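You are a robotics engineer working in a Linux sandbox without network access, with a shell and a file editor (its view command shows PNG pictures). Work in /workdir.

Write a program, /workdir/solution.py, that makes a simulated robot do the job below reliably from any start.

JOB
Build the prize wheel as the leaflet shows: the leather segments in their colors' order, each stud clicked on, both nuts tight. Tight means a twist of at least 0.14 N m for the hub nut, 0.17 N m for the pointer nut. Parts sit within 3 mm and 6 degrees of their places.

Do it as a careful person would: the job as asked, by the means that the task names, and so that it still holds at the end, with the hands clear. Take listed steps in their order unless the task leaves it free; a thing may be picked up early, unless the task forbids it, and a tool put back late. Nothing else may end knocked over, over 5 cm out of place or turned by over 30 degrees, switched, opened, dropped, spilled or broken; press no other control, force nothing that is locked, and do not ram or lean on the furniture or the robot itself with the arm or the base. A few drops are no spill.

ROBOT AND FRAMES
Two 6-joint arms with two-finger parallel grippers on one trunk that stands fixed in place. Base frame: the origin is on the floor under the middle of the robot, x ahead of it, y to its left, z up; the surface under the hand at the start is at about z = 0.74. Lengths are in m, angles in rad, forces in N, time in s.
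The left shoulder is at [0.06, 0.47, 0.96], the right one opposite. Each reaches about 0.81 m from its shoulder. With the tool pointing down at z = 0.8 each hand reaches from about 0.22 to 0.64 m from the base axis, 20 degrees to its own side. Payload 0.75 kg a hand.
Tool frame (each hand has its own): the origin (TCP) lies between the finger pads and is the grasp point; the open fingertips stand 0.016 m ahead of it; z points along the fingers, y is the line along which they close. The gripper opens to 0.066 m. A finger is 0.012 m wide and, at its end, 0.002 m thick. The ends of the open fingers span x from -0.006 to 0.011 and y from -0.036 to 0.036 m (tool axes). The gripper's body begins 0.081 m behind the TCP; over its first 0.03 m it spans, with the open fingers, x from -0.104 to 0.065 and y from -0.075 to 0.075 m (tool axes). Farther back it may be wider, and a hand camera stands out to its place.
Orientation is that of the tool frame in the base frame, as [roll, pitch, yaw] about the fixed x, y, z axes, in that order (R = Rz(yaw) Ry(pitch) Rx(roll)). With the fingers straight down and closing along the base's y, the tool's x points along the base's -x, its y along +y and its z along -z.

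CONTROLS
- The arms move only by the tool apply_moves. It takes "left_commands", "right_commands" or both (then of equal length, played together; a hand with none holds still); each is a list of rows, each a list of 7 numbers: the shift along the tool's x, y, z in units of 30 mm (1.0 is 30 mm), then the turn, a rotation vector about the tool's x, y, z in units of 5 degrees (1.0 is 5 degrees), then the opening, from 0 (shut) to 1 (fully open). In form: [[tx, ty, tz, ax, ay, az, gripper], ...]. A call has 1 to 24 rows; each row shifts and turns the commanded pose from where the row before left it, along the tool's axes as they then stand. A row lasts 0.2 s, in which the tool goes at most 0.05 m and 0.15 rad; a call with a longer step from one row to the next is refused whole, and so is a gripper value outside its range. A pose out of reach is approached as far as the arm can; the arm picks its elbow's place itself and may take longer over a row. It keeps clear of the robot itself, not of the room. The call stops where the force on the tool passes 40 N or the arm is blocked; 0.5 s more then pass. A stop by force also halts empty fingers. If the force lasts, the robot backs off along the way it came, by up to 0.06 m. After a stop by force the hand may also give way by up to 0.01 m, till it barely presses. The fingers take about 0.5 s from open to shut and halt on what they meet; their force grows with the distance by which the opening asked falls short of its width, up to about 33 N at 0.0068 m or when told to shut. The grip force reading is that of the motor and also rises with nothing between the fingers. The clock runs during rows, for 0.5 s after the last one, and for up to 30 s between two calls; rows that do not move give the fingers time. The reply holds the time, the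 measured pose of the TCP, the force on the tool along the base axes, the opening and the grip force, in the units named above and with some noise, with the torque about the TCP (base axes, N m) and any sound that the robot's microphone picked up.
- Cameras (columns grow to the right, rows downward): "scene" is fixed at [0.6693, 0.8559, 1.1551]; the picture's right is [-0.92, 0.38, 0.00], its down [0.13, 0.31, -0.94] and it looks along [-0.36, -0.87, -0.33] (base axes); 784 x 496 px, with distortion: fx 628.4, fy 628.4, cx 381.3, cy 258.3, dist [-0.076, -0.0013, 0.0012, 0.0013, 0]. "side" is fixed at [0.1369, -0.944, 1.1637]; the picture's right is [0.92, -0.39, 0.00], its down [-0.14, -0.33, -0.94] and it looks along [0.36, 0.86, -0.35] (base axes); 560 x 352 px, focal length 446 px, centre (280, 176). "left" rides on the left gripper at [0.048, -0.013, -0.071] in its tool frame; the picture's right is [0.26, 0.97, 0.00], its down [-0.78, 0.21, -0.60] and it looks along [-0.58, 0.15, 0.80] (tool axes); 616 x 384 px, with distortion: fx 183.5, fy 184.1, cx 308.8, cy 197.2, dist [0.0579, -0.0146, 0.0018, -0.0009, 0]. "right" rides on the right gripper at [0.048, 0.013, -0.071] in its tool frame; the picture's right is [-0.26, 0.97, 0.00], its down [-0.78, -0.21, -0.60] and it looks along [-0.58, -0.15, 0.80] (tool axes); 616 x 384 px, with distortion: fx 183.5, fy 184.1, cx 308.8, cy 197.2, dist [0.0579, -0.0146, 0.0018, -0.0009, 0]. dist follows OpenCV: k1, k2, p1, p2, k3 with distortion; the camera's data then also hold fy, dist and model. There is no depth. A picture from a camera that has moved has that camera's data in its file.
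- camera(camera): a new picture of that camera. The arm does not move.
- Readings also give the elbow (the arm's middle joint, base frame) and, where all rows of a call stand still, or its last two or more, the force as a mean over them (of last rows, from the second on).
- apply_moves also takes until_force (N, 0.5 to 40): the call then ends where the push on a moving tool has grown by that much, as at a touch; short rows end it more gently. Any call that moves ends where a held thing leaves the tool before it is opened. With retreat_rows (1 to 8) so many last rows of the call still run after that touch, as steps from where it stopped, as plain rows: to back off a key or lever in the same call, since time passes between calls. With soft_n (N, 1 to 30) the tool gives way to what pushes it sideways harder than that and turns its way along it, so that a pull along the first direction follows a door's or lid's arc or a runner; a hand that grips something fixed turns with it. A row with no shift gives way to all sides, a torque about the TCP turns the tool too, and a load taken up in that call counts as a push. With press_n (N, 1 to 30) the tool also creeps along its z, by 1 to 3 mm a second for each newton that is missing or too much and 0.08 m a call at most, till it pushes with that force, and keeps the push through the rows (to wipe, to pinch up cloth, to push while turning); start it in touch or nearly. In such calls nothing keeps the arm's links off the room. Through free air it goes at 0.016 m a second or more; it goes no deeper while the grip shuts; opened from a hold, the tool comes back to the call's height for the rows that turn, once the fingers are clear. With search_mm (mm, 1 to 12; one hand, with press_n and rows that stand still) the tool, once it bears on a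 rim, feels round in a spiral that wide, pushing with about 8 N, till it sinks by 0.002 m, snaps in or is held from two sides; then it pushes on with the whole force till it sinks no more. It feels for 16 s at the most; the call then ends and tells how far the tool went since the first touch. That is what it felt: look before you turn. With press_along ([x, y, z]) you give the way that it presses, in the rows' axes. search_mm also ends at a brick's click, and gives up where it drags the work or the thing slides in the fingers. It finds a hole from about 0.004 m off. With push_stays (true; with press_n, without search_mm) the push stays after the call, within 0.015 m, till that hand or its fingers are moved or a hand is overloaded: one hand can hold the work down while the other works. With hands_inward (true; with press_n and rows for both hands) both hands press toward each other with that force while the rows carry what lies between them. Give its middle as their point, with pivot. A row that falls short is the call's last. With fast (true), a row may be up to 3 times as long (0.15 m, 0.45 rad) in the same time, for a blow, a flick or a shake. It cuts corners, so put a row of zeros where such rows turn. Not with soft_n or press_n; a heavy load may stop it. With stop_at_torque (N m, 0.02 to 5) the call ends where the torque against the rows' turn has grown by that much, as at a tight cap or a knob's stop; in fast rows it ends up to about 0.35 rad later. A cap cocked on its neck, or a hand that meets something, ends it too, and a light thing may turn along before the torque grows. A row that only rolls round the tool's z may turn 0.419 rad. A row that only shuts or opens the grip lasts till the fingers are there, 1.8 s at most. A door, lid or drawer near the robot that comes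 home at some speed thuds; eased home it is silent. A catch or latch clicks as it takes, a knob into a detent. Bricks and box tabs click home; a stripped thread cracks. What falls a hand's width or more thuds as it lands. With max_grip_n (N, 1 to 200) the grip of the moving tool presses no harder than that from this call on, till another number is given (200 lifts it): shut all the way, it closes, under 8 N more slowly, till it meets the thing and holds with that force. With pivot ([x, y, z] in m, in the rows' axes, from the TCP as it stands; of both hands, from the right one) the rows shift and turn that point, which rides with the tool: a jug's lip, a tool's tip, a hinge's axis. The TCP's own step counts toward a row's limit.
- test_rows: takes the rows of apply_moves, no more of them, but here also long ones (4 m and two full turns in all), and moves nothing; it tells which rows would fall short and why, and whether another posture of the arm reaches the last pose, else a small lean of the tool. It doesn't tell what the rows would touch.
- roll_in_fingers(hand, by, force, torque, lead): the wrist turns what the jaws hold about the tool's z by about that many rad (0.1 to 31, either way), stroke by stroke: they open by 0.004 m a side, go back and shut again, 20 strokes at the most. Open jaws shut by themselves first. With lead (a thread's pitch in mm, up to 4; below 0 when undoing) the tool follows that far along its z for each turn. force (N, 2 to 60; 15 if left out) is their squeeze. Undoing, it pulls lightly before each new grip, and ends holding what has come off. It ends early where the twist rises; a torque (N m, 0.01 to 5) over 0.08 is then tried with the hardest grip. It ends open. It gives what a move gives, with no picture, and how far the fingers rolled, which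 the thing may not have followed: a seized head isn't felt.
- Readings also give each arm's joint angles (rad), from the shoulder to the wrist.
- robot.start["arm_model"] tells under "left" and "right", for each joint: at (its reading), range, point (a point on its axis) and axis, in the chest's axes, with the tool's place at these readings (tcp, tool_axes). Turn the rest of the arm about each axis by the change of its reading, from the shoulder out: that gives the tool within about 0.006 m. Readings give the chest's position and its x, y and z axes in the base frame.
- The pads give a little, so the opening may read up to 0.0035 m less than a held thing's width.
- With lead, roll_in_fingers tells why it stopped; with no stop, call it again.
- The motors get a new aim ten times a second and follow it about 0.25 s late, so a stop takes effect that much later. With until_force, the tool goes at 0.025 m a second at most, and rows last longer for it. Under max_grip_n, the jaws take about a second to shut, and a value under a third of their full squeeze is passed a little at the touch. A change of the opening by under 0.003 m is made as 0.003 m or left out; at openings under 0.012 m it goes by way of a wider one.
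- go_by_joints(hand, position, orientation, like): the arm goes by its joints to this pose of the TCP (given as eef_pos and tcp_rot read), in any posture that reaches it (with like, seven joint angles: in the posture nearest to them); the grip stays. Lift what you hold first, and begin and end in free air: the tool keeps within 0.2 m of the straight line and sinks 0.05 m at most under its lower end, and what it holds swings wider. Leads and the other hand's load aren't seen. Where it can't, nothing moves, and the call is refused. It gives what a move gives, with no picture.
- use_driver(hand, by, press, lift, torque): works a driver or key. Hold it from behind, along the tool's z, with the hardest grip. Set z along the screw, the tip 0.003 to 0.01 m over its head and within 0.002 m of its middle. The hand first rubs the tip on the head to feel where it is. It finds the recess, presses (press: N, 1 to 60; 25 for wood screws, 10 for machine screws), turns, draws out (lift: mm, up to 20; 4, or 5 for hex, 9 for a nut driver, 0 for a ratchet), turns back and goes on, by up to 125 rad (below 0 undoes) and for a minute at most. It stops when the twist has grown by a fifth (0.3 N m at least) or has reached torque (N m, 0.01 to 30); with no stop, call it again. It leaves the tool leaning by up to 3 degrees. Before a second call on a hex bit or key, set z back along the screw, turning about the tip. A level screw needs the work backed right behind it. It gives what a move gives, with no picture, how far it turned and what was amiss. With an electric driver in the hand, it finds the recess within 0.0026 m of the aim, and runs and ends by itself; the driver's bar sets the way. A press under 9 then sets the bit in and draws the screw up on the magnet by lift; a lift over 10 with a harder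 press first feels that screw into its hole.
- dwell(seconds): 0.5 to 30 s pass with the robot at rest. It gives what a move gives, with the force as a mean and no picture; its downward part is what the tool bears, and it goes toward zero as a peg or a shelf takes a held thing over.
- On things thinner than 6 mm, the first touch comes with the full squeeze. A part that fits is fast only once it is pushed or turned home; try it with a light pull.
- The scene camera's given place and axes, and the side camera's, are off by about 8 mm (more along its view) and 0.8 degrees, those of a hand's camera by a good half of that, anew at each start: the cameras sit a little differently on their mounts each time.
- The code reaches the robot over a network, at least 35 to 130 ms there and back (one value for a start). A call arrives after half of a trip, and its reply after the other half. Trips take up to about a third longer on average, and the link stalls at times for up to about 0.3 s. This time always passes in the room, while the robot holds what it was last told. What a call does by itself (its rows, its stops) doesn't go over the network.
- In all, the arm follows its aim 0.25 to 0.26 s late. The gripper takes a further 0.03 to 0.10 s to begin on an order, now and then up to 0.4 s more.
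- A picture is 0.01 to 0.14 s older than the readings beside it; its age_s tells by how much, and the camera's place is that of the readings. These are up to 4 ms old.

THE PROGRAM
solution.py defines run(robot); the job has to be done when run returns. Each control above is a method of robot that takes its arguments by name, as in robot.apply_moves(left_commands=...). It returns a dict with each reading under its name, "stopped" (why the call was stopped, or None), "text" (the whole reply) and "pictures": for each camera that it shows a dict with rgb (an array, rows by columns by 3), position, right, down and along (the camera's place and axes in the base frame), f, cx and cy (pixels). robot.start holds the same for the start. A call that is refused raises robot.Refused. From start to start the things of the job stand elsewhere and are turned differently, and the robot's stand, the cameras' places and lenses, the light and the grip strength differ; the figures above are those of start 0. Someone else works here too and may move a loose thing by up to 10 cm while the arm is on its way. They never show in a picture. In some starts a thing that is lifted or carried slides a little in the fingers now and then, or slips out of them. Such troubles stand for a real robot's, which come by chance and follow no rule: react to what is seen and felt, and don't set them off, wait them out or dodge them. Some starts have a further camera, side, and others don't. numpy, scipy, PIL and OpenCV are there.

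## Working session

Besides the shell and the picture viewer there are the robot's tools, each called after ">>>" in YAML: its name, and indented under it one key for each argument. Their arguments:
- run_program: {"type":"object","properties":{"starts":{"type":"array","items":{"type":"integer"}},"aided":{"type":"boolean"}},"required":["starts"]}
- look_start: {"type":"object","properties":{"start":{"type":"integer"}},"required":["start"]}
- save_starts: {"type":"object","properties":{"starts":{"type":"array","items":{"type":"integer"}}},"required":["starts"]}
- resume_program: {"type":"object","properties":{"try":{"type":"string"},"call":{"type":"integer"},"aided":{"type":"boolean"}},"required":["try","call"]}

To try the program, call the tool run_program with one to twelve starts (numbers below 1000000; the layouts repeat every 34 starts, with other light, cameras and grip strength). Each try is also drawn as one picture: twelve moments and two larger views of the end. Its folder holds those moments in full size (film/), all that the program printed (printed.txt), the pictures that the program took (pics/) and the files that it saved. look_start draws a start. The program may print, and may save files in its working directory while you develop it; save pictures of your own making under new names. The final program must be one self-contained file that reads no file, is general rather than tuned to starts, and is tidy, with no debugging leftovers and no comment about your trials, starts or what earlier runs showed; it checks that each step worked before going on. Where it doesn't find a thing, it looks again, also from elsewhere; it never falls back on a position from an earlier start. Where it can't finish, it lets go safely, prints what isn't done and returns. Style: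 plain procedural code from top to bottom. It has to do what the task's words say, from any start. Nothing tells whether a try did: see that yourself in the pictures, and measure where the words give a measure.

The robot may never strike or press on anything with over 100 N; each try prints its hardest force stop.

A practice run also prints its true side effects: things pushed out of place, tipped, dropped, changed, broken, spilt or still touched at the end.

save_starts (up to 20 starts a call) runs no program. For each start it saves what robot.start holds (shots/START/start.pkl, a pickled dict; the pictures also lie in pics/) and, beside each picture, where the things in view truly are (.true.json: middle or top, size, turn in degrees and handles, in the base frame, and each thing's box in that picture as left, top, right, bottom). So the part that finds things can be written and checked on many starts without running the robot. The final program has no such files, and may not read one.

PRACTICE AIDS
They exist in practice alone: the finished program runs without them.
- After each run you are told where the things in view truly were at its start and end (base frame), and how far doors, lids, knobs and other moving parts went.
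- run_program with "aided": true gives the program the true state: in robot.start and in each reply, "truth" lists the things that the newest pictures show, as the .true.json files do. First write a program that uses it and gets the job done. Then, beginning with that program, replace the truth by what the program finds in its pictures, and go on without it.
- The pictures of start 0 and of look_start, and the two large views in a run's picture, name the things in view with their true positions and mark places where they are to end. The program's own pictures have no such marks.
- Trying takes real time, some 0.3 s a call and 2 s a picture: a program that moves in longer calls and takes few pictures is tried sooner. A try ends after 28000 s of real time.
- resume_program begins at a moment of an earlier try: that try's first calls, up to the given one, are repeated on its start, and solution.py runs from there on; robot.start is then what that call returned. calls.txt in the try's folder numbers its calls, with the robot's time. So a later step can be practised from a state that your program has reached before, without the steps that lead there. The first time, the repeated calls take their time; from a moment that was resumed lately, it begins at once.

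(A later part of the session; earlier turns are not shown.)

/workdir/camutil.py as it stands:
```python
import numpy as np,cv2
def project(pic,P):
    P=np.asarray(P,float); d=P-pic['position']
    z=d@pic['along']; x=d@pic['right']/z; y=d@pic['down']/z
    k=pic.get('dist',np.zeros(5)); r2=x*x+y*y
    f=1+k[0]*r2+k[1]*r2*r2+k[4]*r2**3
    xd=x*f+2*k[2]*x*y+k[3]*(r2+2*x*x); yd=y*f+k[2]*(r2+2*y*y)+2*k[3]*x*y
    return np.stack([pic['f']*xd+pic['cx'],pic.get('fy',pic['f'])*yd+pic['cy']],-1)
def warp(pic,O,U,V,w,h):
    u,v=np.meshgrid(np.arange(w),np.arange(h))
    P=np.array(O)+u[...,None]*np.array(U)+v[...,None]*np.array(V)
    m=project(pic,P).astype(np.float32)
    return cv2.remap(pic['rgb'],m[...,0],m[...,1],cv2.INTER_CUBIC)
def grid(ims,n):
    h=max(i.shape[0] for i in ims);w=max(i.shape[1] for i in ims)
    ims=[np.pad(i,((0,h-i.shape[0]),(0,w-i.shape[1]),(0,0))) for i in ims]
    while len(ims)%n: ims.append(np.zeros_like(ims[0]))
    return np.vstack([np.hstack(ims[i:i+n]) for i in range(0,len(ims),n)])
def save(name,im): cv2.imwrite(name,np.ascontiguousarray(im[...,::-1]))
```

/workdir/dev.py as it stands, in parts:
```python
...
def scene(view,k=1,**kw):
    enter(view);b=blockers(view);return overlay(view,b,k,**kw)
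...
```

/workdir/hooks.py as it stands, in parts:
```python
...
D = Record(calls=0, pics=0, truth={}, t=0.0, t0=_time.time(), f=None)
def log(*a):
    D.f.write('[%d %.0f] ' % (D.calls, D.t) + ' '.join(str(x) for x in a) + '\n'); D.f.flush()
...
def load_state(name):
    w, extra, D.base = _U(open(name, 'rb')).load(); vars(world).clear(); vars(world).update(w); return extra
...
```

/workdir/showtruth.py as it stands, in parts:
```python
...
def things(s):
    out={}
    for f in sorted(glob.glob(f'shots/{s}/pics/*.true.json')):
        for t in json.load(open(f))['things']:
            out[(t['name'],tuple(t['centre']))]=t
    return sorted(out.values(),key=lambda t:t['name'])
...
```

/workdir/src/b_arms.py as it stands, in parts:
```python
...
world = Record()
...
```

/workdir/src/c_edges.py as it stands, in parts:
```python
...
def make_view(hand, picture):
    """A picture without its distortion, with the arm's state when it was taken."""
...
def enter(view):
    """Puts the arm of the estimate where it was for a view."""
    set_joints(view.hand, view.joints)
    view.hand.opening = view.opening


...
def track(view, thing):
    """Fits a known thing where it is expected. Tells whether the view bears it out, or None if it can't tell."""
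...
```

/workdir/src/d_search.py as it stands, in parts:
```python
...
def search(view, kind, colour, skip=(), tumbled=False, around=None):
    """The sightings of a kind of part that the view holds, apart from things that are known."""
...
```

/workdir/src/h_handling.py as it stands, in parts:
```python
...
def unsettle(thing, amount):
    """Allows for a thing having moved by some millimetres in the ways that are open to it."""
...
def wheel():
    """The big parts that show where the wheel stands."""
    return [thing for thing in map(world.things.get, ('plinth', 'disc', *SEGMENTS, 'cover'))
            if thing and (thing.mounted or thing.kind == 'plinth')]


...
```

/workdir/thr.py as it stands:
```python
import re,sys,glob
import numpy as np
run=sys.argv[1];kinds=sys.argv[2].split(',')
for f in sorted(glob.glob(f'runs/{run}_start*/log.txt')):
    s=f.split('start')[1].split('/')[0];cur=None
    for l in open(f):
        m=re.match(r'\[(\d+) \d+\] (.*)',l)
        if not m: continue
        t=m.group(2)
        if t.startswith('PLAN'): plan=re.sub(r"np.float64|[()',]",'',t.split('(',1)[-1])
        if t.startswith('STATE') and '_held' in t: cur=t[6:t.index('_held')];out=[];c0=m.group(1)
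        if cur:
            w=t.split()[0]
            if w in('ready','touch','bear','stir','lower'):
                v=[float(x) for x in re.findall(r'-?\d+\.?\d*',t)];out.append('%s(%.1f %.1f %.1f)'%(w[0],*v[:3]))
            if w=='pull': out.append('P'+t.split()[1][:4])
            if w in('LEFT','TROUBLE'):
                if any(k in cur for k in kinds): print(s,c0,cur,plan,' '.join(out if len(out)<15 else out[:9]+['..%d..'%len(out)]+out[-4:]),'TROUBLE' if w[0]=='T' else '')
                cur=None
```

```bash
cd /workdir && python3 thr.py 028 bush,disc,cover,post,arrow,nut | cut -c1-300
```

```text
204 46 bush left -25 0 3.22 r(-0.8 -0.3 70.1) t(0.4 -2.4 59.9) b(0.3 -0.5 59.0) s(0.1 0.3 54.1) l(0.3 -0.7 0.8) 
204 73 disc left 25 0 1.79 r(-1.4 0.6 52.2) t(0.4 0.7 41.7) b(-0.5 0.8 39.4) l(-0.3 -0.0 0.6) 
204 816 cover right 0 0 0.03 r(-2.9 4.3 29.9) t(5.7 5.9 19.6) b(6.3 5.9 19.4) s(7.4 6.1 19.4) s(7.6 5.7 19.3) TROUBLE
204 851 cover right 0 0 0.03 r(-2.1 3.6 30.2) t(3.9 4.4 15.0) b(3.8 3.9 14.0) s(3.4 3.8 13.6) s(2.4 2.1 13.2) r(-0.6 -1.0 28.4) t(2.2 0.3 15.2) b(2.8 0.4 14.8) s(2.9 -0.2 15.0) ..60.. t(-1.5 3.5 15.0) b(-1.3 3.5 14.8) s(-1.1 3.4 15.0) s(-1.0 3.1 15.0) TROUBLE
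204 1004 cover right 0 0 0.0 r(-2.2 1.5 28.2) t(0.8 3.3 15.5) b(1.2 2.8 14.8) s(1.6 2.8 9.8) s(1.4 2.6 9.8) r(2.3 -2.0 29.6) t(0.6 -0.2 9.6) b(0.7 -0.2 9.5) s(0.4 -0.3 9.5) ..43.. s(0.9 -1.8 1.8) l(1.0 -1.8 1.5) s(1.1 -1.7 1.6) l(0.9 -1.9 1.3) 
204 1136 hub nut right 0 0 0.0 r(0.7 -0.1 11.2) t(-0.1 -0.3 6.8) b(0.1 -0.2 6.6) P0.10 
204 1244 post right -35 0 2.87 r(0.6 1.7 82.4) t(0.5 0.0 66.4) b(0.4 -1.1 62.7) l(1.9 -0.7 1.3) 
204 1292 arrow right 0 0 0.59 r(0.0 0.6 19.5) t(1.1 -0.4 6.5) b(1.1 -0.8 4.1) l(1.0 -0.5 0.9) 
204 1346 pointer nut right 0 0 0.0 r(0.5 0.6 10.4) t(1.1 -1.3 5.7) b(1.1 -1.3 5.6) P0.19 
205 44 bush left 20 0 2.57 r(-1.4 -1.7 69.5) t(0.7 0.2 59.2) b(-0.2 0.4 56.1) l(0.8 0.4 0.4) 
205 68 disc left 20 0 1.47 r(-0.3 -1.9 57.4) t(-1.0 -2.0 44.7) b(-1.6 -0.8 44.2) s(-0.8 -2.1 44.3) s(-0.9 0.8 36.2) l(-0.2 0.3 0.8) 
205 849 cover left -40 0 3.72 r(-0.3 -2.2 33.8) t(-0.0 -0.5 9.3) b(0.0 -0.4 9.4) s(-0.8 0.6 9.2) s(-0.2 2.2 1.1) l(-0.1 1.6 -0.1) 
205 916 hub nut right 0 0 0.0 r(-0.1 0.1 10.8) t(-0.4 0.6 6.5) b(-0.4 0.6 6.6) P0.00 
205 1009 post right 25 0 2.1 r(0.5 0.5 81.2) t(1.6 -0.0 67.9) b(0.5 -0.5 64.4) s(0.1 -0.3 61.8) l(0.4 0.1 0.2) 
205 1054 arrow right 0 0 0.79 r(0.1 -0.3 21.9) t(2.3 -0.6 7.7) b(1.1 -0.1 3.2) l(0.9 0.1 0.1) 
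205 1109 pointer nut right 0 0 0.0 r(-0.1 0.2 10.0) t(-0.1 -0.2 4.3) b(-0.0 -0.2 4.3) P0.01 
206 45 bush left 5 0 1.36 r(-2.6 2.9 65.3) t(-0.1 -0.3 56.7) b(-0.4 0.0 53.2) l(-0.0 0.2 -0.7) 
206 72 disc left 5 0 0.54 r(-0.6 -0.1 53.9) t(-0.1 -0.4 43.5) b(-0.8 0.2 38.5) l(-0.2 0.1 0.8) 
207 45 bush left 5 0 1.39 r(-0.3 -0.4 69.9) t(-0.2 -0.4 59.6) b(0.4 -0.1 56.1) l(0.3 -0.0 -0.3) 
207 67 disc left 5 0 0.54 r(1.0 -0.1 54.6) t(-0.1 -0.0 41.7) b(-0.6 0.7 37.1) l(-0.3 0.2 0.7) 
207 746 cover right 0 0 0.01 r(1.4 -1.4 29.3) t(1.1 0.3 10.6) b(1.1 0.3 10.2) s(0.6 0.2 10.2) s(-1.4 -0.9 5.7) l(-0.5 -0.2 1.0) 
207 812 hub nut right 0 0 0.01 r(-0.9 -0.2 11.6) t(0.5 -0.7 6.5) b(0.6 -0.7 6.4) P0.10 
207 930 post right 0 0 0.05 r(-0.3 1.0 80.1) t(0.3 1.0 67.0) b(0.4 1.1 67.0) s(0.1 0.7 67.1) s(0.6 -0.1 66.5) r(0.7 0.4 80.4) t(0.1 1.0 67.2) b(0.3 0.8 66.4) s(0.1 0.1 66.4) s(0.2 -1.4 66.4) r(1.0 0.2 80.0) t(1.9 0.3 67.1) b(1.1 0.4 63.1) l(1.8 -0.1 0.1) 
207 994 arrow right 0 0 0.34 r(0.1 0.5 20.3) t(0.5 -0.8 7.2) b(0.3 -0.6 3.8) l(0.5 -0.6 0.7) 
207 1052 pointer nut right 0 0 0.01 r(-1.2 0.5 9.9) t(0.8 -0.0 5.9) b(1.0 0.1 4.5) P0.16 
208 44 bush left -30 0 3.38 r(-0.2 -0.3 70.4) t(0.9 1.0 59.3) b(1.3 0.3 59.0) s(-0.7 0.7 54.0) l(-0.6 0.8 0.4) 
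208 74 disc left 25 0 2.05 r(1.0 0.0 53.7) t(-0.3 -1.1 44.4) b(-0.2 -1.0 44.3) s(-1.5 1.2 33.5) l(-0.9 0.7 0.8) 
208 863 cover right 0 0 0.02 r(-0.5 0.3 30.3) t(1.9 1.6 11.7) b(1.9 1.5 11.6) s(2.2 1.6 11.5) s(1.5 1.9 10.6) r(-0.2 0.3 28.9) t(-0.1 1.2 9.5) b(-0.1 0.9 7.8) s(-0.2 0.9 6.7) ..25.. l(-0.6 -0.7 2.0) s(-0.6 -0.6 2.0) l(-0.6 -0.8 2.1) s(-0.6 -0.7 2.0) 
208 967 hub nut right 0 0 0.0 r(0.3 0.5 11.2) t(2.1 2.4 6.9) b(2.3 2.4 6.9) P2.42 r(-0.4 -0.4 10.1) t(-0.1 0.2 7.0) b(-0.0 0.1 7.0) P-0.1 
208 1087 post right -40 0 3.16 r(0.5 -0.2 80.7) t(1.7 0.5 74.2) b(1.3 0.2 67.2) s(0.3 -0.6 67.4) s(-0.9 -0.4 59.7) l(-0.1 -0.6 -1.3) 
208 1135 arrow right 0 0 0.6 r(-0.2 0.1 21.9) t(1.2 0.8 9.7) b(1.5 0.7 9.6) s(0.6 -0.9 2.2) l(0.9 -0.4 1.7) s(0.9 -0.3 1.9) l(1.1 -0.4 1.3) 
208 1192 pointer nut right 0 0 0.0 r(0.0 0.8 10.7) t(0.1 -0.5 5.9) b(0.2 -0.5 5.9) P-0.0 
210 45 bush left 5 0 1.55 r(1.1 -1.8 72.2) t(-1.7 -0.0 58.7) b(-1.7 -0.1 58.6) s(0.9 -0.2 54.2) l(0.4 0.2 -0.8) 
210 72 disc left 10 0 0.68 r(-0.3 2.1 50.6) t(0.3 -0.2 43.8) b(0.1 0.9 40.0) l(0.2 0.3 1.1) 
211 43 bush left 20 0 2.53 r(0.3 -0.4 70.7) t(0.3 -1.5 60.6) b(0.6 -1.8 60.7) s(0.5 0.5 56.2) l(1.1 0.5 1.6) s(0.7 0.1 1.4) 
211 69 disc left 20 0 1.44 r(0.2 -0.1 54.4) t(2.5 -0.2 45.5) b(2.8 -0.3 45.4) s(2.0 0.5 45.0) s(2.3 0.2 45.1) r(-0.1 -0.6 53.9) t(0.6 0.2 44.0) b(-0.2 1.0 40.5) l(0.1 0.3 1.5) 
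211 837 cover left -40 0 3.73 r(-0.3 -0.1 29.5) t(-0.3 -3.0 11.6) b(-0.2 -1.7 11.2) s(-0.1 -0.3 10.6) s(0.0 -1.3 9.9) r(-1.7 -1.0 28.5) t(0.2 -0.1 11.1) b(0.4 0.0 10.8) s(0.2 0.6 10.7) ..21.. l(0.5 0.8 5.5) s(0.2 0.8 5.0) l(-0.0 1.4 4.0) s(-0.2 1.3 3.7) 
211 924 hub nut right 0 0 0.0 r(-0.3 -0.0 10.2) t(0.7 0.5 6.6) b(0.8 0.5 6.5) P0.19 
211 1018 post right 25 0 2.07 r(-0.3 0.0 79.4) t(0.8 -0.2 66.4) b(-1.8 -0.7 62.3) l(0.3 0.0 0.0) 
211 1072 arrow right 0 0 0.32 r(1.5 0.3 23.0) t(2.4 2.3 15.7) b(2.6 2.4 15.3) s(2.7 2.6 15.2) s(1.3 2.4 15.2) r(0.5 -0.0 19.8) t(2.2 -2.6 9.4) b(2.2 -2.6 7.6) s(2.6 -2.2 7.3) ..16.. b(2.9 -1.8 5.3) s(2.9 -1.7 4.2) l(3.1 -1.6 1.6) s(3.2 -1.9 1.0) 
211 1150 pointer nut right 0 0 0.0 r(0.1 0.2 9.9) t(-1.2 1.3 5.7) b(0.1 2.3 5.8) P0.19 TROUBLE
212 82 bush left 25 0 3.3 r(-0.3 0.2 69.1) t(-0.3 0.1 59.6) b(0.1 0.5 56.5) s(-0.7 0.9 55.6) l(0.0 0.3 1.4) 
212 107 disc left 30 0 2.01 r(-0.6 0.7 53.7) t(-0.7 0.2 41.9) b(-2.0 2.8 36.5) l(-1.0 0.4 1.6) s(-0.8 0.5 1.6) l(-1.0 0.4 1.7) s(-0.8 0.3 1.5) 
212 735 cover right 0 0 0.0 r(0.5 0.0 29.3) t(-0.5 -0.1 7.4) b(-0.5 -0.1 4.6) l(-0.6 -0.2 1.7) s(0.0 -0.1 1.8) l(0.0 0.1 1.7) s(0.1 0.0 1.8) l(0.1 0.1 1.6) s(0.3 0.2 1.3) 
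212 816 hub nut right 0 0 0.0 r(-0.6 0.1 11.8) t(-0.3 0.7 6.9) b(-0.3 0.7 6.8) P0.20 
212 914 post right 25 0 2.0 r(0.0 -0.6 79.5) t(1.1 0.4 64.5) b(0.3 0.1 61.3) l(1.2 0.1 -0.2) 
212 960 arrow right 0 0 0.62 r(1.7 -0.5 21.5) t(1.8 1.5 9.4) b(2.0 1.5 9.1) s(0.6 -0.1 4.4) s(0.5 -0.2 4.4) r(-0.2 0.2 20.2) t(0.9 -0.2 7.9) b(1.1 0.1 3.5) l(0.8 0.1 1.0) 
212 1024 pointer nut right 0 0 0.01 r(2.2 2.0 14.2) t(-0.9 1.4 4.4) b(-0.7 1.4 4.2) P0.42 TROUBLE
213 73 bush right 10 0 2.08 r(0.1 0.5 70.9) t(-1.1 0.5 58.7) b(-0.1 0.1 57.1) s(-0.4 0.4 56.1) l(-0.2 0.5 -0.3) 
213 99 disc left 20 0 1.48 r(1.0 0.0 55.2) t(2.0 -1.1 45.1) b(1.9 -1.2 45.1) s(1.5 -1.2 44.9) s(1.4 -1.9 45.1) r(-0.1 -1.1 58.5) t(-1.5 -2.7 45.1) b(-1.2 -2.7 45.2) s(-1.7 0.4 37.3) l(-0.6 -0.6 1.4) 
213 880 cover right 15 0 1.28 r(-0.0 -0.4 29.1) t(0.2 1.0 12.5) b(0.1 0.9 12.1) s(-0.1 1.1 11.8) s(-0.1 1.1 11.7) r(-0.3 0.4 29.7) t(-0.5 1.1 11.5) b(-0.5 1.0 11.4) s(-0.4 1.1 11.3) ..60.. t(-0.3 4.4 14.6) b(0.2 4.8 14.5) s(0.6 5.9 14.2) s(-0.2 5.6 14.2) TROUBLE
213 1009 cover right 0 0 0.03 r(1.7 2.1 30.6) t(0.5 0.2 12.5) b(0.7 0.1 12.3) s(1.2 0.7 12.2) s(1.1 1.1 12.0) r(0.3 0.2 29.0) t(-1.3 0.3 8.2) b(-1.7 -0.6 5.7) l(-1.6 -0.3 2.8) s(-1.4 0.2 2.7) l(-1.3 0.0 2.5) s(-1.4 -0.1 2.5) l(-1.3 -0.2 2.4) s(-1.4 -0.1 2.4) 
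213 1093 hub nut right 0 0 0.0 r(0.2 0.5 11.5) t(0.1 0.4 7.9) b(0.2 0.3 7.8) P0.09 
213 1197 post right 0 0 0.06 r(-0.2 -1.0 80.3) t(1.2 0.1 74.6) b(0.6 0.9 66.8) s(-0.7 1.2 66.7) s(-0.8 1.4 64.5) r(0.5 -0.4 79.6) t(-0.1 0.7 67.6) b(-0.3 0.8 66.8) s(-0.8 2.0 63.6) l(0.1 2.5 0.2) 
213 1247 arrow right 25 0 2.16 r(0.4 -0.2 19.8) t(0.5 1.3 9.1) b(0.7 1.2 9.0) s(0.8 1.3 9.2) s(0.5 -0.4 3.6) l(0.8 -0.6 1.0) 
213 1306 pointer nut right 0 0 0.01 r(1.3 0.0 11.6) t(0.2 0.5 6.0) b(0.3 0.4 5.9) P0.99 
214 43 bush left 25 0 3.07 r(0.3 -0.3 69.6) t(0.3 -2.4 60.0) b(0.6 -2.6 59.9) s(0.3 0.3 54.0) l(1.1 0.1 0.4) 
214 69 disc left 25 0 1.98 r(-0.1 0.3 52.4) t(0.5 -0.1 44.4) b(-0.8 1.7 38.1) l(-0.2 0.3 1.8) s(-0.3 0.5 0.8) 
214 717 cover right 0 0 0.01 r(-0.3 0.3 29.3) t(-0.8 -0.3 8.6) b(-0.9 -0.3 5.6) l(-0.7 -0.1 1.2) 
214 785 hub nut right 0 0 0.01 r(0.1 0.2 11.4) t(-0.4 1.2 6.3) b(-0.4 1.1 6.3) P-0.1 
214 884 post right -40 0 3.06 r(1.9 0.7 82.9) t(1.4 -0.7 67.4) b(1.3 -0.7 67.5) s(-0.2 -1.2 67.4) s(-0.5 -0.4 61.1) l(-0.7 -0.1 -0.9) 
214 964 arrow right 0 0 0.33 r(-0.5 -0.6 19.6) t(0.5 0.0 6.9) b(0.3 0.1 3.2) l(0.4 0.2 1.3) 
214 1020 pointer nut right 0 0 0.01 r(0.5 -0.7 13.1) t(-0.7 0.6 4.8) b(-0.7 0.7 4.7) P-0.0 
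```

```bash
cd /workdir && for f in runs/028_start*/log.txt; do echo $f; grep -B1 "\] tighten" $f | grep -v '^--' | cut -c1-260; done; cat t29.py
```

```text
runs/028_start204/log.txt
[1227 2004]    REPLY apply_moves {} ['stops so far: 1, the hardest at 40 N']
[1227 2004] tighten [0.29 0.33] 0.03646979468998385 0.0287
[1407 2316]    REPLY apply_moves {} ['stops so far: 1, the hardest at 40 N']
[1407 2316] tighten [ 0.01  0.02 -0.04  0.02  0.01 -0.04  0.06  0.01] 0.23489214910241205 0.0228
[1442 2391]    REPLY apply_moves {} ['stops so far: 1, the hardest at 40 N']
[1442 2391] tighten [0.03 0.03 0.   0.03 0.02 0.01 0.01 0.01] 0.2361508720814094 0.0228
[1466 2436]    REPLY apply_moves {} ['stops so far: 1, the hardest at 40 N']
[1466 2436] tighten [0.13 0.13 0.17 0.23 0.28 0.35] 0.17250000477791022 0.0224
runs/028_start205/log.txt
[991 1680] regrip [ 0.2  0.7 79.9] [ 0.3 -0.5 -0.2 -0.1 -0.1 -0.6] 0.0285 33.2 0.15
[995 1684] tighten [0.15 0.11 0.24 0.32] 0.1048501475920629 0.0282
[1180 2024] regrip [124.9   0.7  89.2] [-0.3  0.1  0.4  0.8 -0.1 -0.2] 0.0228 33.5 0.09
[1188 2031] tighten [-0.03  0.01  0.02  0.01  0.    0.02  0.    0.01] 0.2357245670989141 0.0228
[1205 2069] regrip [124.8   0.7  89.4] [ 0.8  0.1 -0.1 -0.   0.2 -1. ] 0.0227 32.7 0.08
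[1210 2073] tighten [0.24 0.28 0.23 0.34 0.31] 0.1373002929212529 0.0228
runs/028_start206/log.txt
runs/028_start207/log.txt
[893 1552] regrip [-0.1 -0.2 80.1] [ 0.9 -0.1 -0.8 -0.1  0.1 -0.1] 0.0286 33.1 0.1
[898 1556] tighten [0.2  0.24 0.13 0.35 0.45] 0.1317683275509863 0.0288
[1121 1962] regrip [125.6   0.2  90.4] [ 1.1 -0.1  0.4  0.5  0.7  0.2] 0.0227 33.3 0.07
[1132 1972] tighten [0.07 0.06 0.07 0.08 0.1  0.03 0.08 0.06 0.06 0.07 0.04] 0.32711945932972003 0.0225
[1148 2013] regrip [125.7   0.2  89.8] [-0.  -0.1 -0.6  0.1  0.6 -0.3] 0.0229 33.3 0.12
[1160 2022] tighten [0.18 0.24 0.2  0.1  0.2  0.2  0.12 0.16 0.22 0.18 0.3  0.32] 0.3476281099877169 0.0223
runs/028_start208/log.txt
[1070 1747] regrip [-0.1 -0.1 80.2] [-1.  -0.2 -0.5 -0.   1.3 -0.5] 0.028 32.3 -0.19
[1072 1749] tighten [0.4  0.46] 0.03386205333989567 0.028
[1288 2162] regrip [125.2   0.8  90. ] [-1.7  0.6 -1.4  0.1 -0.2 -0.1] 0.0225 32.7 -0.11
[1292 2165] tighten [0.24 0.13 0.29 0.31] 0.1048066463794782 0.0225
runs/028_start209/log.txt
runs/028_start210/log.txt
runs/028_start211/log.txt
[1004 1661]    REPLY apply_moves {} ['stops so far: 1, the hardest at 40 N']
[1004 1661] tighten [0.19 0.22 0.21 0.23 0.25] 0.13835625397009277 0.0283
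[1232 2076]    REPLY apply_moves {} ['stops so far: 1, the hardest at 40 N']
[1232 2076] tighten [ 0.05  0.06  0.06  0.03  0.01  0.03  0.02  0.08  0.04  0.09  0.06 -0.02 -0.03 -0.02] 0.4134367879570355 0.0229
[1271 2134]    REPLY apply_moves {} ['stops so far: 1, the hardest at 40 N']
[1271 2134] tighten [0.16 0.14 0.17 0.18 0.21 0.25 0.2  0.19 0.25 0.19 0.21 0.19 0.17 0.15 0.13 0.18 0.12 0.11 0.06 0.1  0.06 0.06 0.15 0.12] 0.712210601285929 0.0224
runs/028_start212/log.txt
[894 1557] regrip [ 0.1  0.2 79. ] [-0.9 -0.1 -1.   0.1 -0.3 -0.1] 0.0284 28.4 0.04
[899 1561] tighten [0.12 0.17 0.2  0.23 0.34] 0.1378727622510475 0.0281
[1096 1901] regrip [125.1   0.7  89.6] [ 0.6  0.4 -1.   0.2 -0.1 -0.1] 0.0223 28.0 -0.1
[1104 1908] tighten [0.08 0.04 0.08 0.06 0.04 0.07 0.04 0.04] 0.23696095918805182 0.0223
[1123 1944] regrip [125.1   0.7  89.1] [-1.6  0.3 -1.6  0.5  0.2 -0.6] 0.0229 27.9 0.08
[1133 1953] tighten [ 0.06 -0.03  0.08  0.04 -0.    0.1   0.06  0.02  0.06  0.04] 0.29375911439858693 0.0226
[1151 1992] regrip [125.1   0.7  89. ] [-0.4 -0.2 -0.6 -0.6  0.1 -0.3] 0.0229 28.1 0.11
[1161 2000] tighten [ 0.2   0.22  0.16  0.08  0.11  0.08  0.01  0.01  0.02 -0.04] 0.29599933285397717 0.0223
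runs/028_start213/log.txt
[1177 1905] regrip [-0.7 -0.2 80.7] [-0.6  0.5 -0.6 -0.3  1.   0.1] 0.0283 33.4 -0.13
[1181 1908] tighten [0.14 0.18 0.25 0.27] 0.10681308299983328 0.0281
[1390 2316] regrip [125.2  -0.3  90.6] [ 1.2 -0.5  0.1  0.3  0.5 -0.3] 0.0225 33.0 0.15
[1401 2325] tighten [0.05 0.07 0.12 0.21 0.15 0.2  0.18 0.24 0.22 0.3  0.28] 0.31349070598565243 0.0224
runs/028_start214/log.txt
[869 1451] regrip [ 0.   0.6 79.3] [-0.4 -0.6 -0.8  0.  -0.7 -0.2] 0.0288 32.8 0.13
[871 1452] tighten [0.26 0.26] 0.0485992294907307 0.0288
[1102 1910] regrip [125.6   1.   90.1] [-0.2 -0.  -0.7  1.  -0.3 -0.2] 0.0228 33.4 0.1
[1120 1926] tighten [0.15 0.23 0.26 0.25 0.21 0.25 0.19 0.15 0.15 0.17 0.08 0.1  0.03 0.06 0.17 0.24 0.27 0.35] 0.5315411066170613 0.0223
runs/028_start215/log.txt
from dev import *
np.set_printoptions(precision=2,linewidth=250)
for s in (204,205,207,208,211,212,213,214):
    dr=pickle.load(open(f'runs/028_start{s}/drives.pkl','rb'));L=open(f'runs/028_start{s}/log.txt').read().split('\n')
    rg=[(int(l[1:].split()[0]),l) for l in L if '] regrip' in l];ti=[(int(l[1:].split()[0]),l) for l in L if '] tighten' in l]
    for c,l in [ti[0],ti[-1]]:
        c0,l0=[r for r in rg if r[0]<c][-1]
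        d=[x for x in dr if c0<x[0]<=c]
        q=np.array([x[6] for x in d]);cmd=np.array([x[5][-1] for x in d]);tq=np.array([x[2] for x in d])
        print(s,c,'grip',l0.split()[-2],'fr',l0.split()[-1],' '.join(l0.split()[3:-3]))
        print('   read',tq[:,5]);print('   defl',(cmd-q)[:,5]*10.4)
        if len(d)>9: print('   fx  ',tq[:,0].round());print('   fy  ',tq[:,1].round());print('   fz  ',tq[:,2].round());print('   defl4',(cmd-q)[:,3]*10.4)
```

```bash
cd /workdir && cat > t39.py <<'EOF'
import re,sys,glob,collections
run=sys.argv[1]
out=collections.defaultdict(list)
for f in sorted(glob.glob(f'runs/{run}_start*/log.txt')):
    s=f.split('start')[1].split('/')[0];last=''
    for l in open(f):
        if '] look' in l: last=l
        m=re.search(r'LEFT (.*?) \[(.*?)\] (.*)',l)
        if m:
            n=m.group(1);k=n[:4].strip()+(n[5:6] if 'stud' in n else '')
            sc=re.search(re.escape(k)+r'([+?-]\d+)',last);v=[float(x) for x in m.group(2).split()]
            kind='stud' if 'stud' in n else 'seg' if n in('blue','cream','red','green','black','yellow') else n
            t=re.search(r' t(\d+) z\[(.*?),',m.group(3))
            out[kind].append('%s:%s(%.1f,%.1f,%.0f)%s'%(s[1:],sc.group(1),(v[0]**2+v[1]**2)**.5,v[2],(v[3]**2+v[4]**2)**.5,'' if not t or int(t.group(1))<3 else 'TILT'+t.group(1)))
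for k,v in out.items(): print(k,' '.join(v))
EOF
python3 t39.py 028; grep -h -A1 "PRESS" runs/028*/log.txt | grep -o "stud[0-9][+?-][0-9]*" | cut -c6- | tr '\n' ' '
```

```text
bush 04:+97(0.4,0.6,0) 05:+81(0.2,-0.4,1) 06:+86(0.4,-0.4,1) 07:+92(0.5,-0.4,1) 08:+93(0.4,0.3,0) 10:+89(0.1,-0.1,1) 11:+79(0.6,-0.0,1) 12:+85(0.7,0.2,1) 13:+90(0.2,-0.1,1) 14:+76(0.4,-0.3,1)
disc 04:+86(0.2,0.7,0) 05:+85(0.2,0.6,0) 06:+83(0.4,0.4,0) 07:+90(0.7,0.3,0) 08:+85(0.4,0.6,0) 10:+87(0.3,0.8,0) 11:+81(0.6,0.8,0) 12:+81(0.3,0.7,0) 13:+84(0.6,1.1,0) 14:+84(0.3,0.6,0)
seg 04:+96(0.3,0.5,0) 04:+97(1.1,0.2,1) 04:+66(1.4,2.1,0) 04:+93(0.6,2.0,2) 04:+94(0.6,-0.1,1) 04:+59(1.0,2.1,0)TILT14 05:+96(0.4,-0.4,1) 05:+96(0.5,0.3,1) 05:+94(0.2,-0.0,1) 05:+67(1.0,-0.5,1) 05:+90(1.3,-0.8,1) 05:+94(1.8,0.6,1) 06:+67(1.7,1.9,1) 06:+73(0.3,0.3,2) 06:+93(1.3,0.3,1) 06:+77(1.0,-1.3,2) 06:+94(0.4,0.3,1) 07:+75(1.3,-3.1,1) 07:+88(1.2,0.0,1) 07:+96(0.6,0.1,0) 07:+90(1.4,0.2,1) 07:+87(1.5,-0.0,0) 07:+93(1.7,-0.1,1) 08:+77(0.6,-0.8,1) 08:+96(1.6,-0.1,1) 08:+92(1.6,0.6,1) 08:+95(1.4,0.6,1) 08:+73(1.3,1.6,2) 08:+95(1.1,0.5,1) 10:+98(1.4,0.0,0) 10:+93(0.8,0.4,1) 10:+92(0.5,0.4,1) 10:+93(0.9,0.8,0) 10:+98(1.0,0.1,0) 10:+98(1.1,0.2,1) 11:+96(0.4,0.0,1) 11:+96(0.6,0.2,1) 11:-55(0.0,0.0,0)TILT15 11:+86(0.7,-6.3,2) 11:+62(0.2,-1.4,1) 11:+82(0.3,0.1,2) 12:+95(0.6,0.2,1) 12:+84(0.8,0.7,1) 12:+93(0.4,0.6,1) 12:+85(0.4,1.0,1) 12:+71(0.6,2.0,1) 12:+95(0.9,0.9,1) 13:+71(0.7,-1.5,2) 13:+96(0.5,0.3,2) 13:+76(1.0,-1.4,0) 13:+65(0.7,-1.1,0)TILT38 13:+77(0.6,-4.9,0) 13:+68(1.8,3.5,1) 14:+96(1.5,-0.1,0) 14:+97(1.0,-0.1,1) 14:+91(1.0,0.4,1) 14:+86(1.3,0.4,1) 14:+79(2.5,-2.8,2) 14:+93(0.4,0.3,2)
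stud 04:+77(0.2,0.1,0) 04:+97(0.4,-0.1,0) 04:+98(0.7,0.5,0) 04:+99(0.2,-0.2,0) 04:+99(0.0,-0.4,0) 04:-38(0.0,0.0,0)TILT7 05:+77(0.8,0.2,0) 05:+83(0.5,0.4,1) 05:+92(0.6,-0.4,0) 05:+97(0.4,0.3,0) 05:+97(1.5,0.5,0) 05:+94(0.4,0.4,0) 07:+99(0.4,0.7,0) 07:+99(0.1,-0.4,0) 07:+96(0.4,0.0,0) 07:+94(0.5,0.4,0) 07:+97(0.8,1.8,0) 07:+94(0.9,0.8,1) 08:+97(0.9,0.1,0) 08:+94(1.2,0.9,0) 08:+89(0.4,1.0,0) 08:+96(0.7,0.5,0) 08:+91(0.3,1.4,0) 08:+84(0.7,0.6,0) 10:+97(0.6,0.5,0) 10:+96(0.0,0.4,0) 10:+98(0.4,0.0,0) 10:+95(0.8,1.2,0) 11:+97(0.6,-0.1,0) 11:+74(0.7,-0.1,0) 11:+87(1.0,-0.0,0) 11:-35(0.0,0.0,0) 11:-37(0.0,0.0,0) 11:+93(0.7,-1.0,0) 12:+94(0.9,0.9,0) 12:+98(0.4,-0.1,0) 12:-45(0.0,0.0,0) 12:+97(0.3,0.6,0) 12:+81(0.6,2.0,0) 12:+91(0.8,0.8,0) 13:+75(1.4,2.3,0) 13:+96(1.2,0.9,0) 13:+51(1.2,-2.1,0)TILT90 13:+83(0.1,1.4,0) 13:+86(1.5,1.0,0) 13:+84(0.4,1.2,0) 14:+95(1.0,0.9,0) 14:+96(0.7,0.4,0) 14:+65(0.3,-1.5,0) 14:+75(0.8,0.6,1) 14:+62(1.0,-2.2,0) 14:+96(0.5,0.5,0)
cover 04:+84(0.6,0.7,2)TILT3 05:+95(0.2,-1.1,0) 07:+79(0.7,-1.3,0) 08:+84(0.4,0.4,1) 11:+69(0.4,-0.6,1)TILT10 12:+81(1.7,0.1,1) 13:+84(0.7,1.9,1) 14:+84(0.6,-0.7,1)
hub nut 04:+91(0.4,1.3,0) 05:+90(1.3,0.2,0) 07:+92(0.4,0.7,0) 08:+93(0.3,0.5,0) 11:+94(0.9,-0.4,0) 12:+89(0.2,0.9,0) 13:+95(0.8,1.5,0) 14:+90(0.8,0.9,0)
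post 04:+89(0.9,-1.8,1) 05:+72(1.4,-2.2,1) 07:+84(0.5,-1.6,1) 08:+82(0.4,-0.8,0) 11:+95(0.6,-1.7,0) 12:+89(1.9,-2.8,1) 13:+89(0.7,-3.1,1) 14:+81(0.2,-1.1,0)
arrow 04:+89(1.6,0.6,1)TILT5 05:+85(0.9,1.1,1)TILT5 07:+86(0.9,1.3,1)TILT5 08:+84(0.3,1.2,1)TILT5 11:+81(2.9,1.9,1)TILT5 12:+87(1.1,1.3,1)TILT5 13:+84(0.5,1.8,1)TILT5 14:+89(1.3,1.3,1)TILT5
pointer nut 04:+91(1.6,-1.3,1) 05:+93(1.1,-1.0,1) 07:+91(0.8,-0.8,1) 08:+86(3.5,0.1,1) 13:+91(0.5,-1.0,0) 14:+92(0.6,-0.9,1)
+78 +65 +77 +98 +93 +78 +95 +92 +94 +86 +46 +91 +91 +93 +85 +96 +91 +82 +94 +82 +93 -41 -31 -31 -41 -34 -37 -34 +92 +80 +90 +85 +92 +94 +75 +90 -31 -37 -26 -42 -30 +94 +93 +83 +96 +83 +92 +78 +88 +94 
```

```bash
cd /workdir && cat > t40.py <<'EOF'
from dev import *
import re
D.robot=None
# overlay of the look at a LEFT line, before (as saved) and as finally estimated: t40.py RUN start:name ...
def snap_at(run,call):
    for f in sorted(glob.glob(f'runs/{run}/snap*.pkl')):
        hn,pic,truth=load_state(f)
        if D.base>=call: return hn,pic,truth
if __name__=='__main__':
  ims=[]
  for a in sys.argv[2:]:
    s,name=a.split(':');run=f'{sys.argv[1]}_start{s}'
    call=int(re.search(r'\[(\d+) \d+\] LEFT '+name,open(f'runs/{run}/log.txt').read()).group(1))
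    hn,pic,truth=snap_at(run,call);h=world.hands[hn];v=make_view(h,pic);enter(v)
    for t in dict.fromkeys(wheel()+[world.things[name]]):
        ok=track(v,t)
        if ok is False: unsettle(t,5);ok=track(v,t)
        print(t.name,ok,'%.2f'%t.score,end='; ')
    print()
    ims.append(scene(v,2,gamma=0.8)[0:560,240:1040])
  save('v/a.png',grid(ims,2))
EOF
python3 t40.py 028 207:blue 204:red 213:green 214:black
```

```text
plinth True 0.85; disc True 0.52; blue True 0.75; 
plinth True 0.88; disc True 0.60; blue True 0.82; cream True 0.73; red True 0.66; 
plinth True 0.85; disc True 0.64; blue True 0.62; cream True 0.65; red True 0.77; green True 0.65; 
plinth True 0.84; disc True 0.72; blue True 0.87; cream True 0.76; red True 0.80; green True 0.71; black True 0.79; 
```

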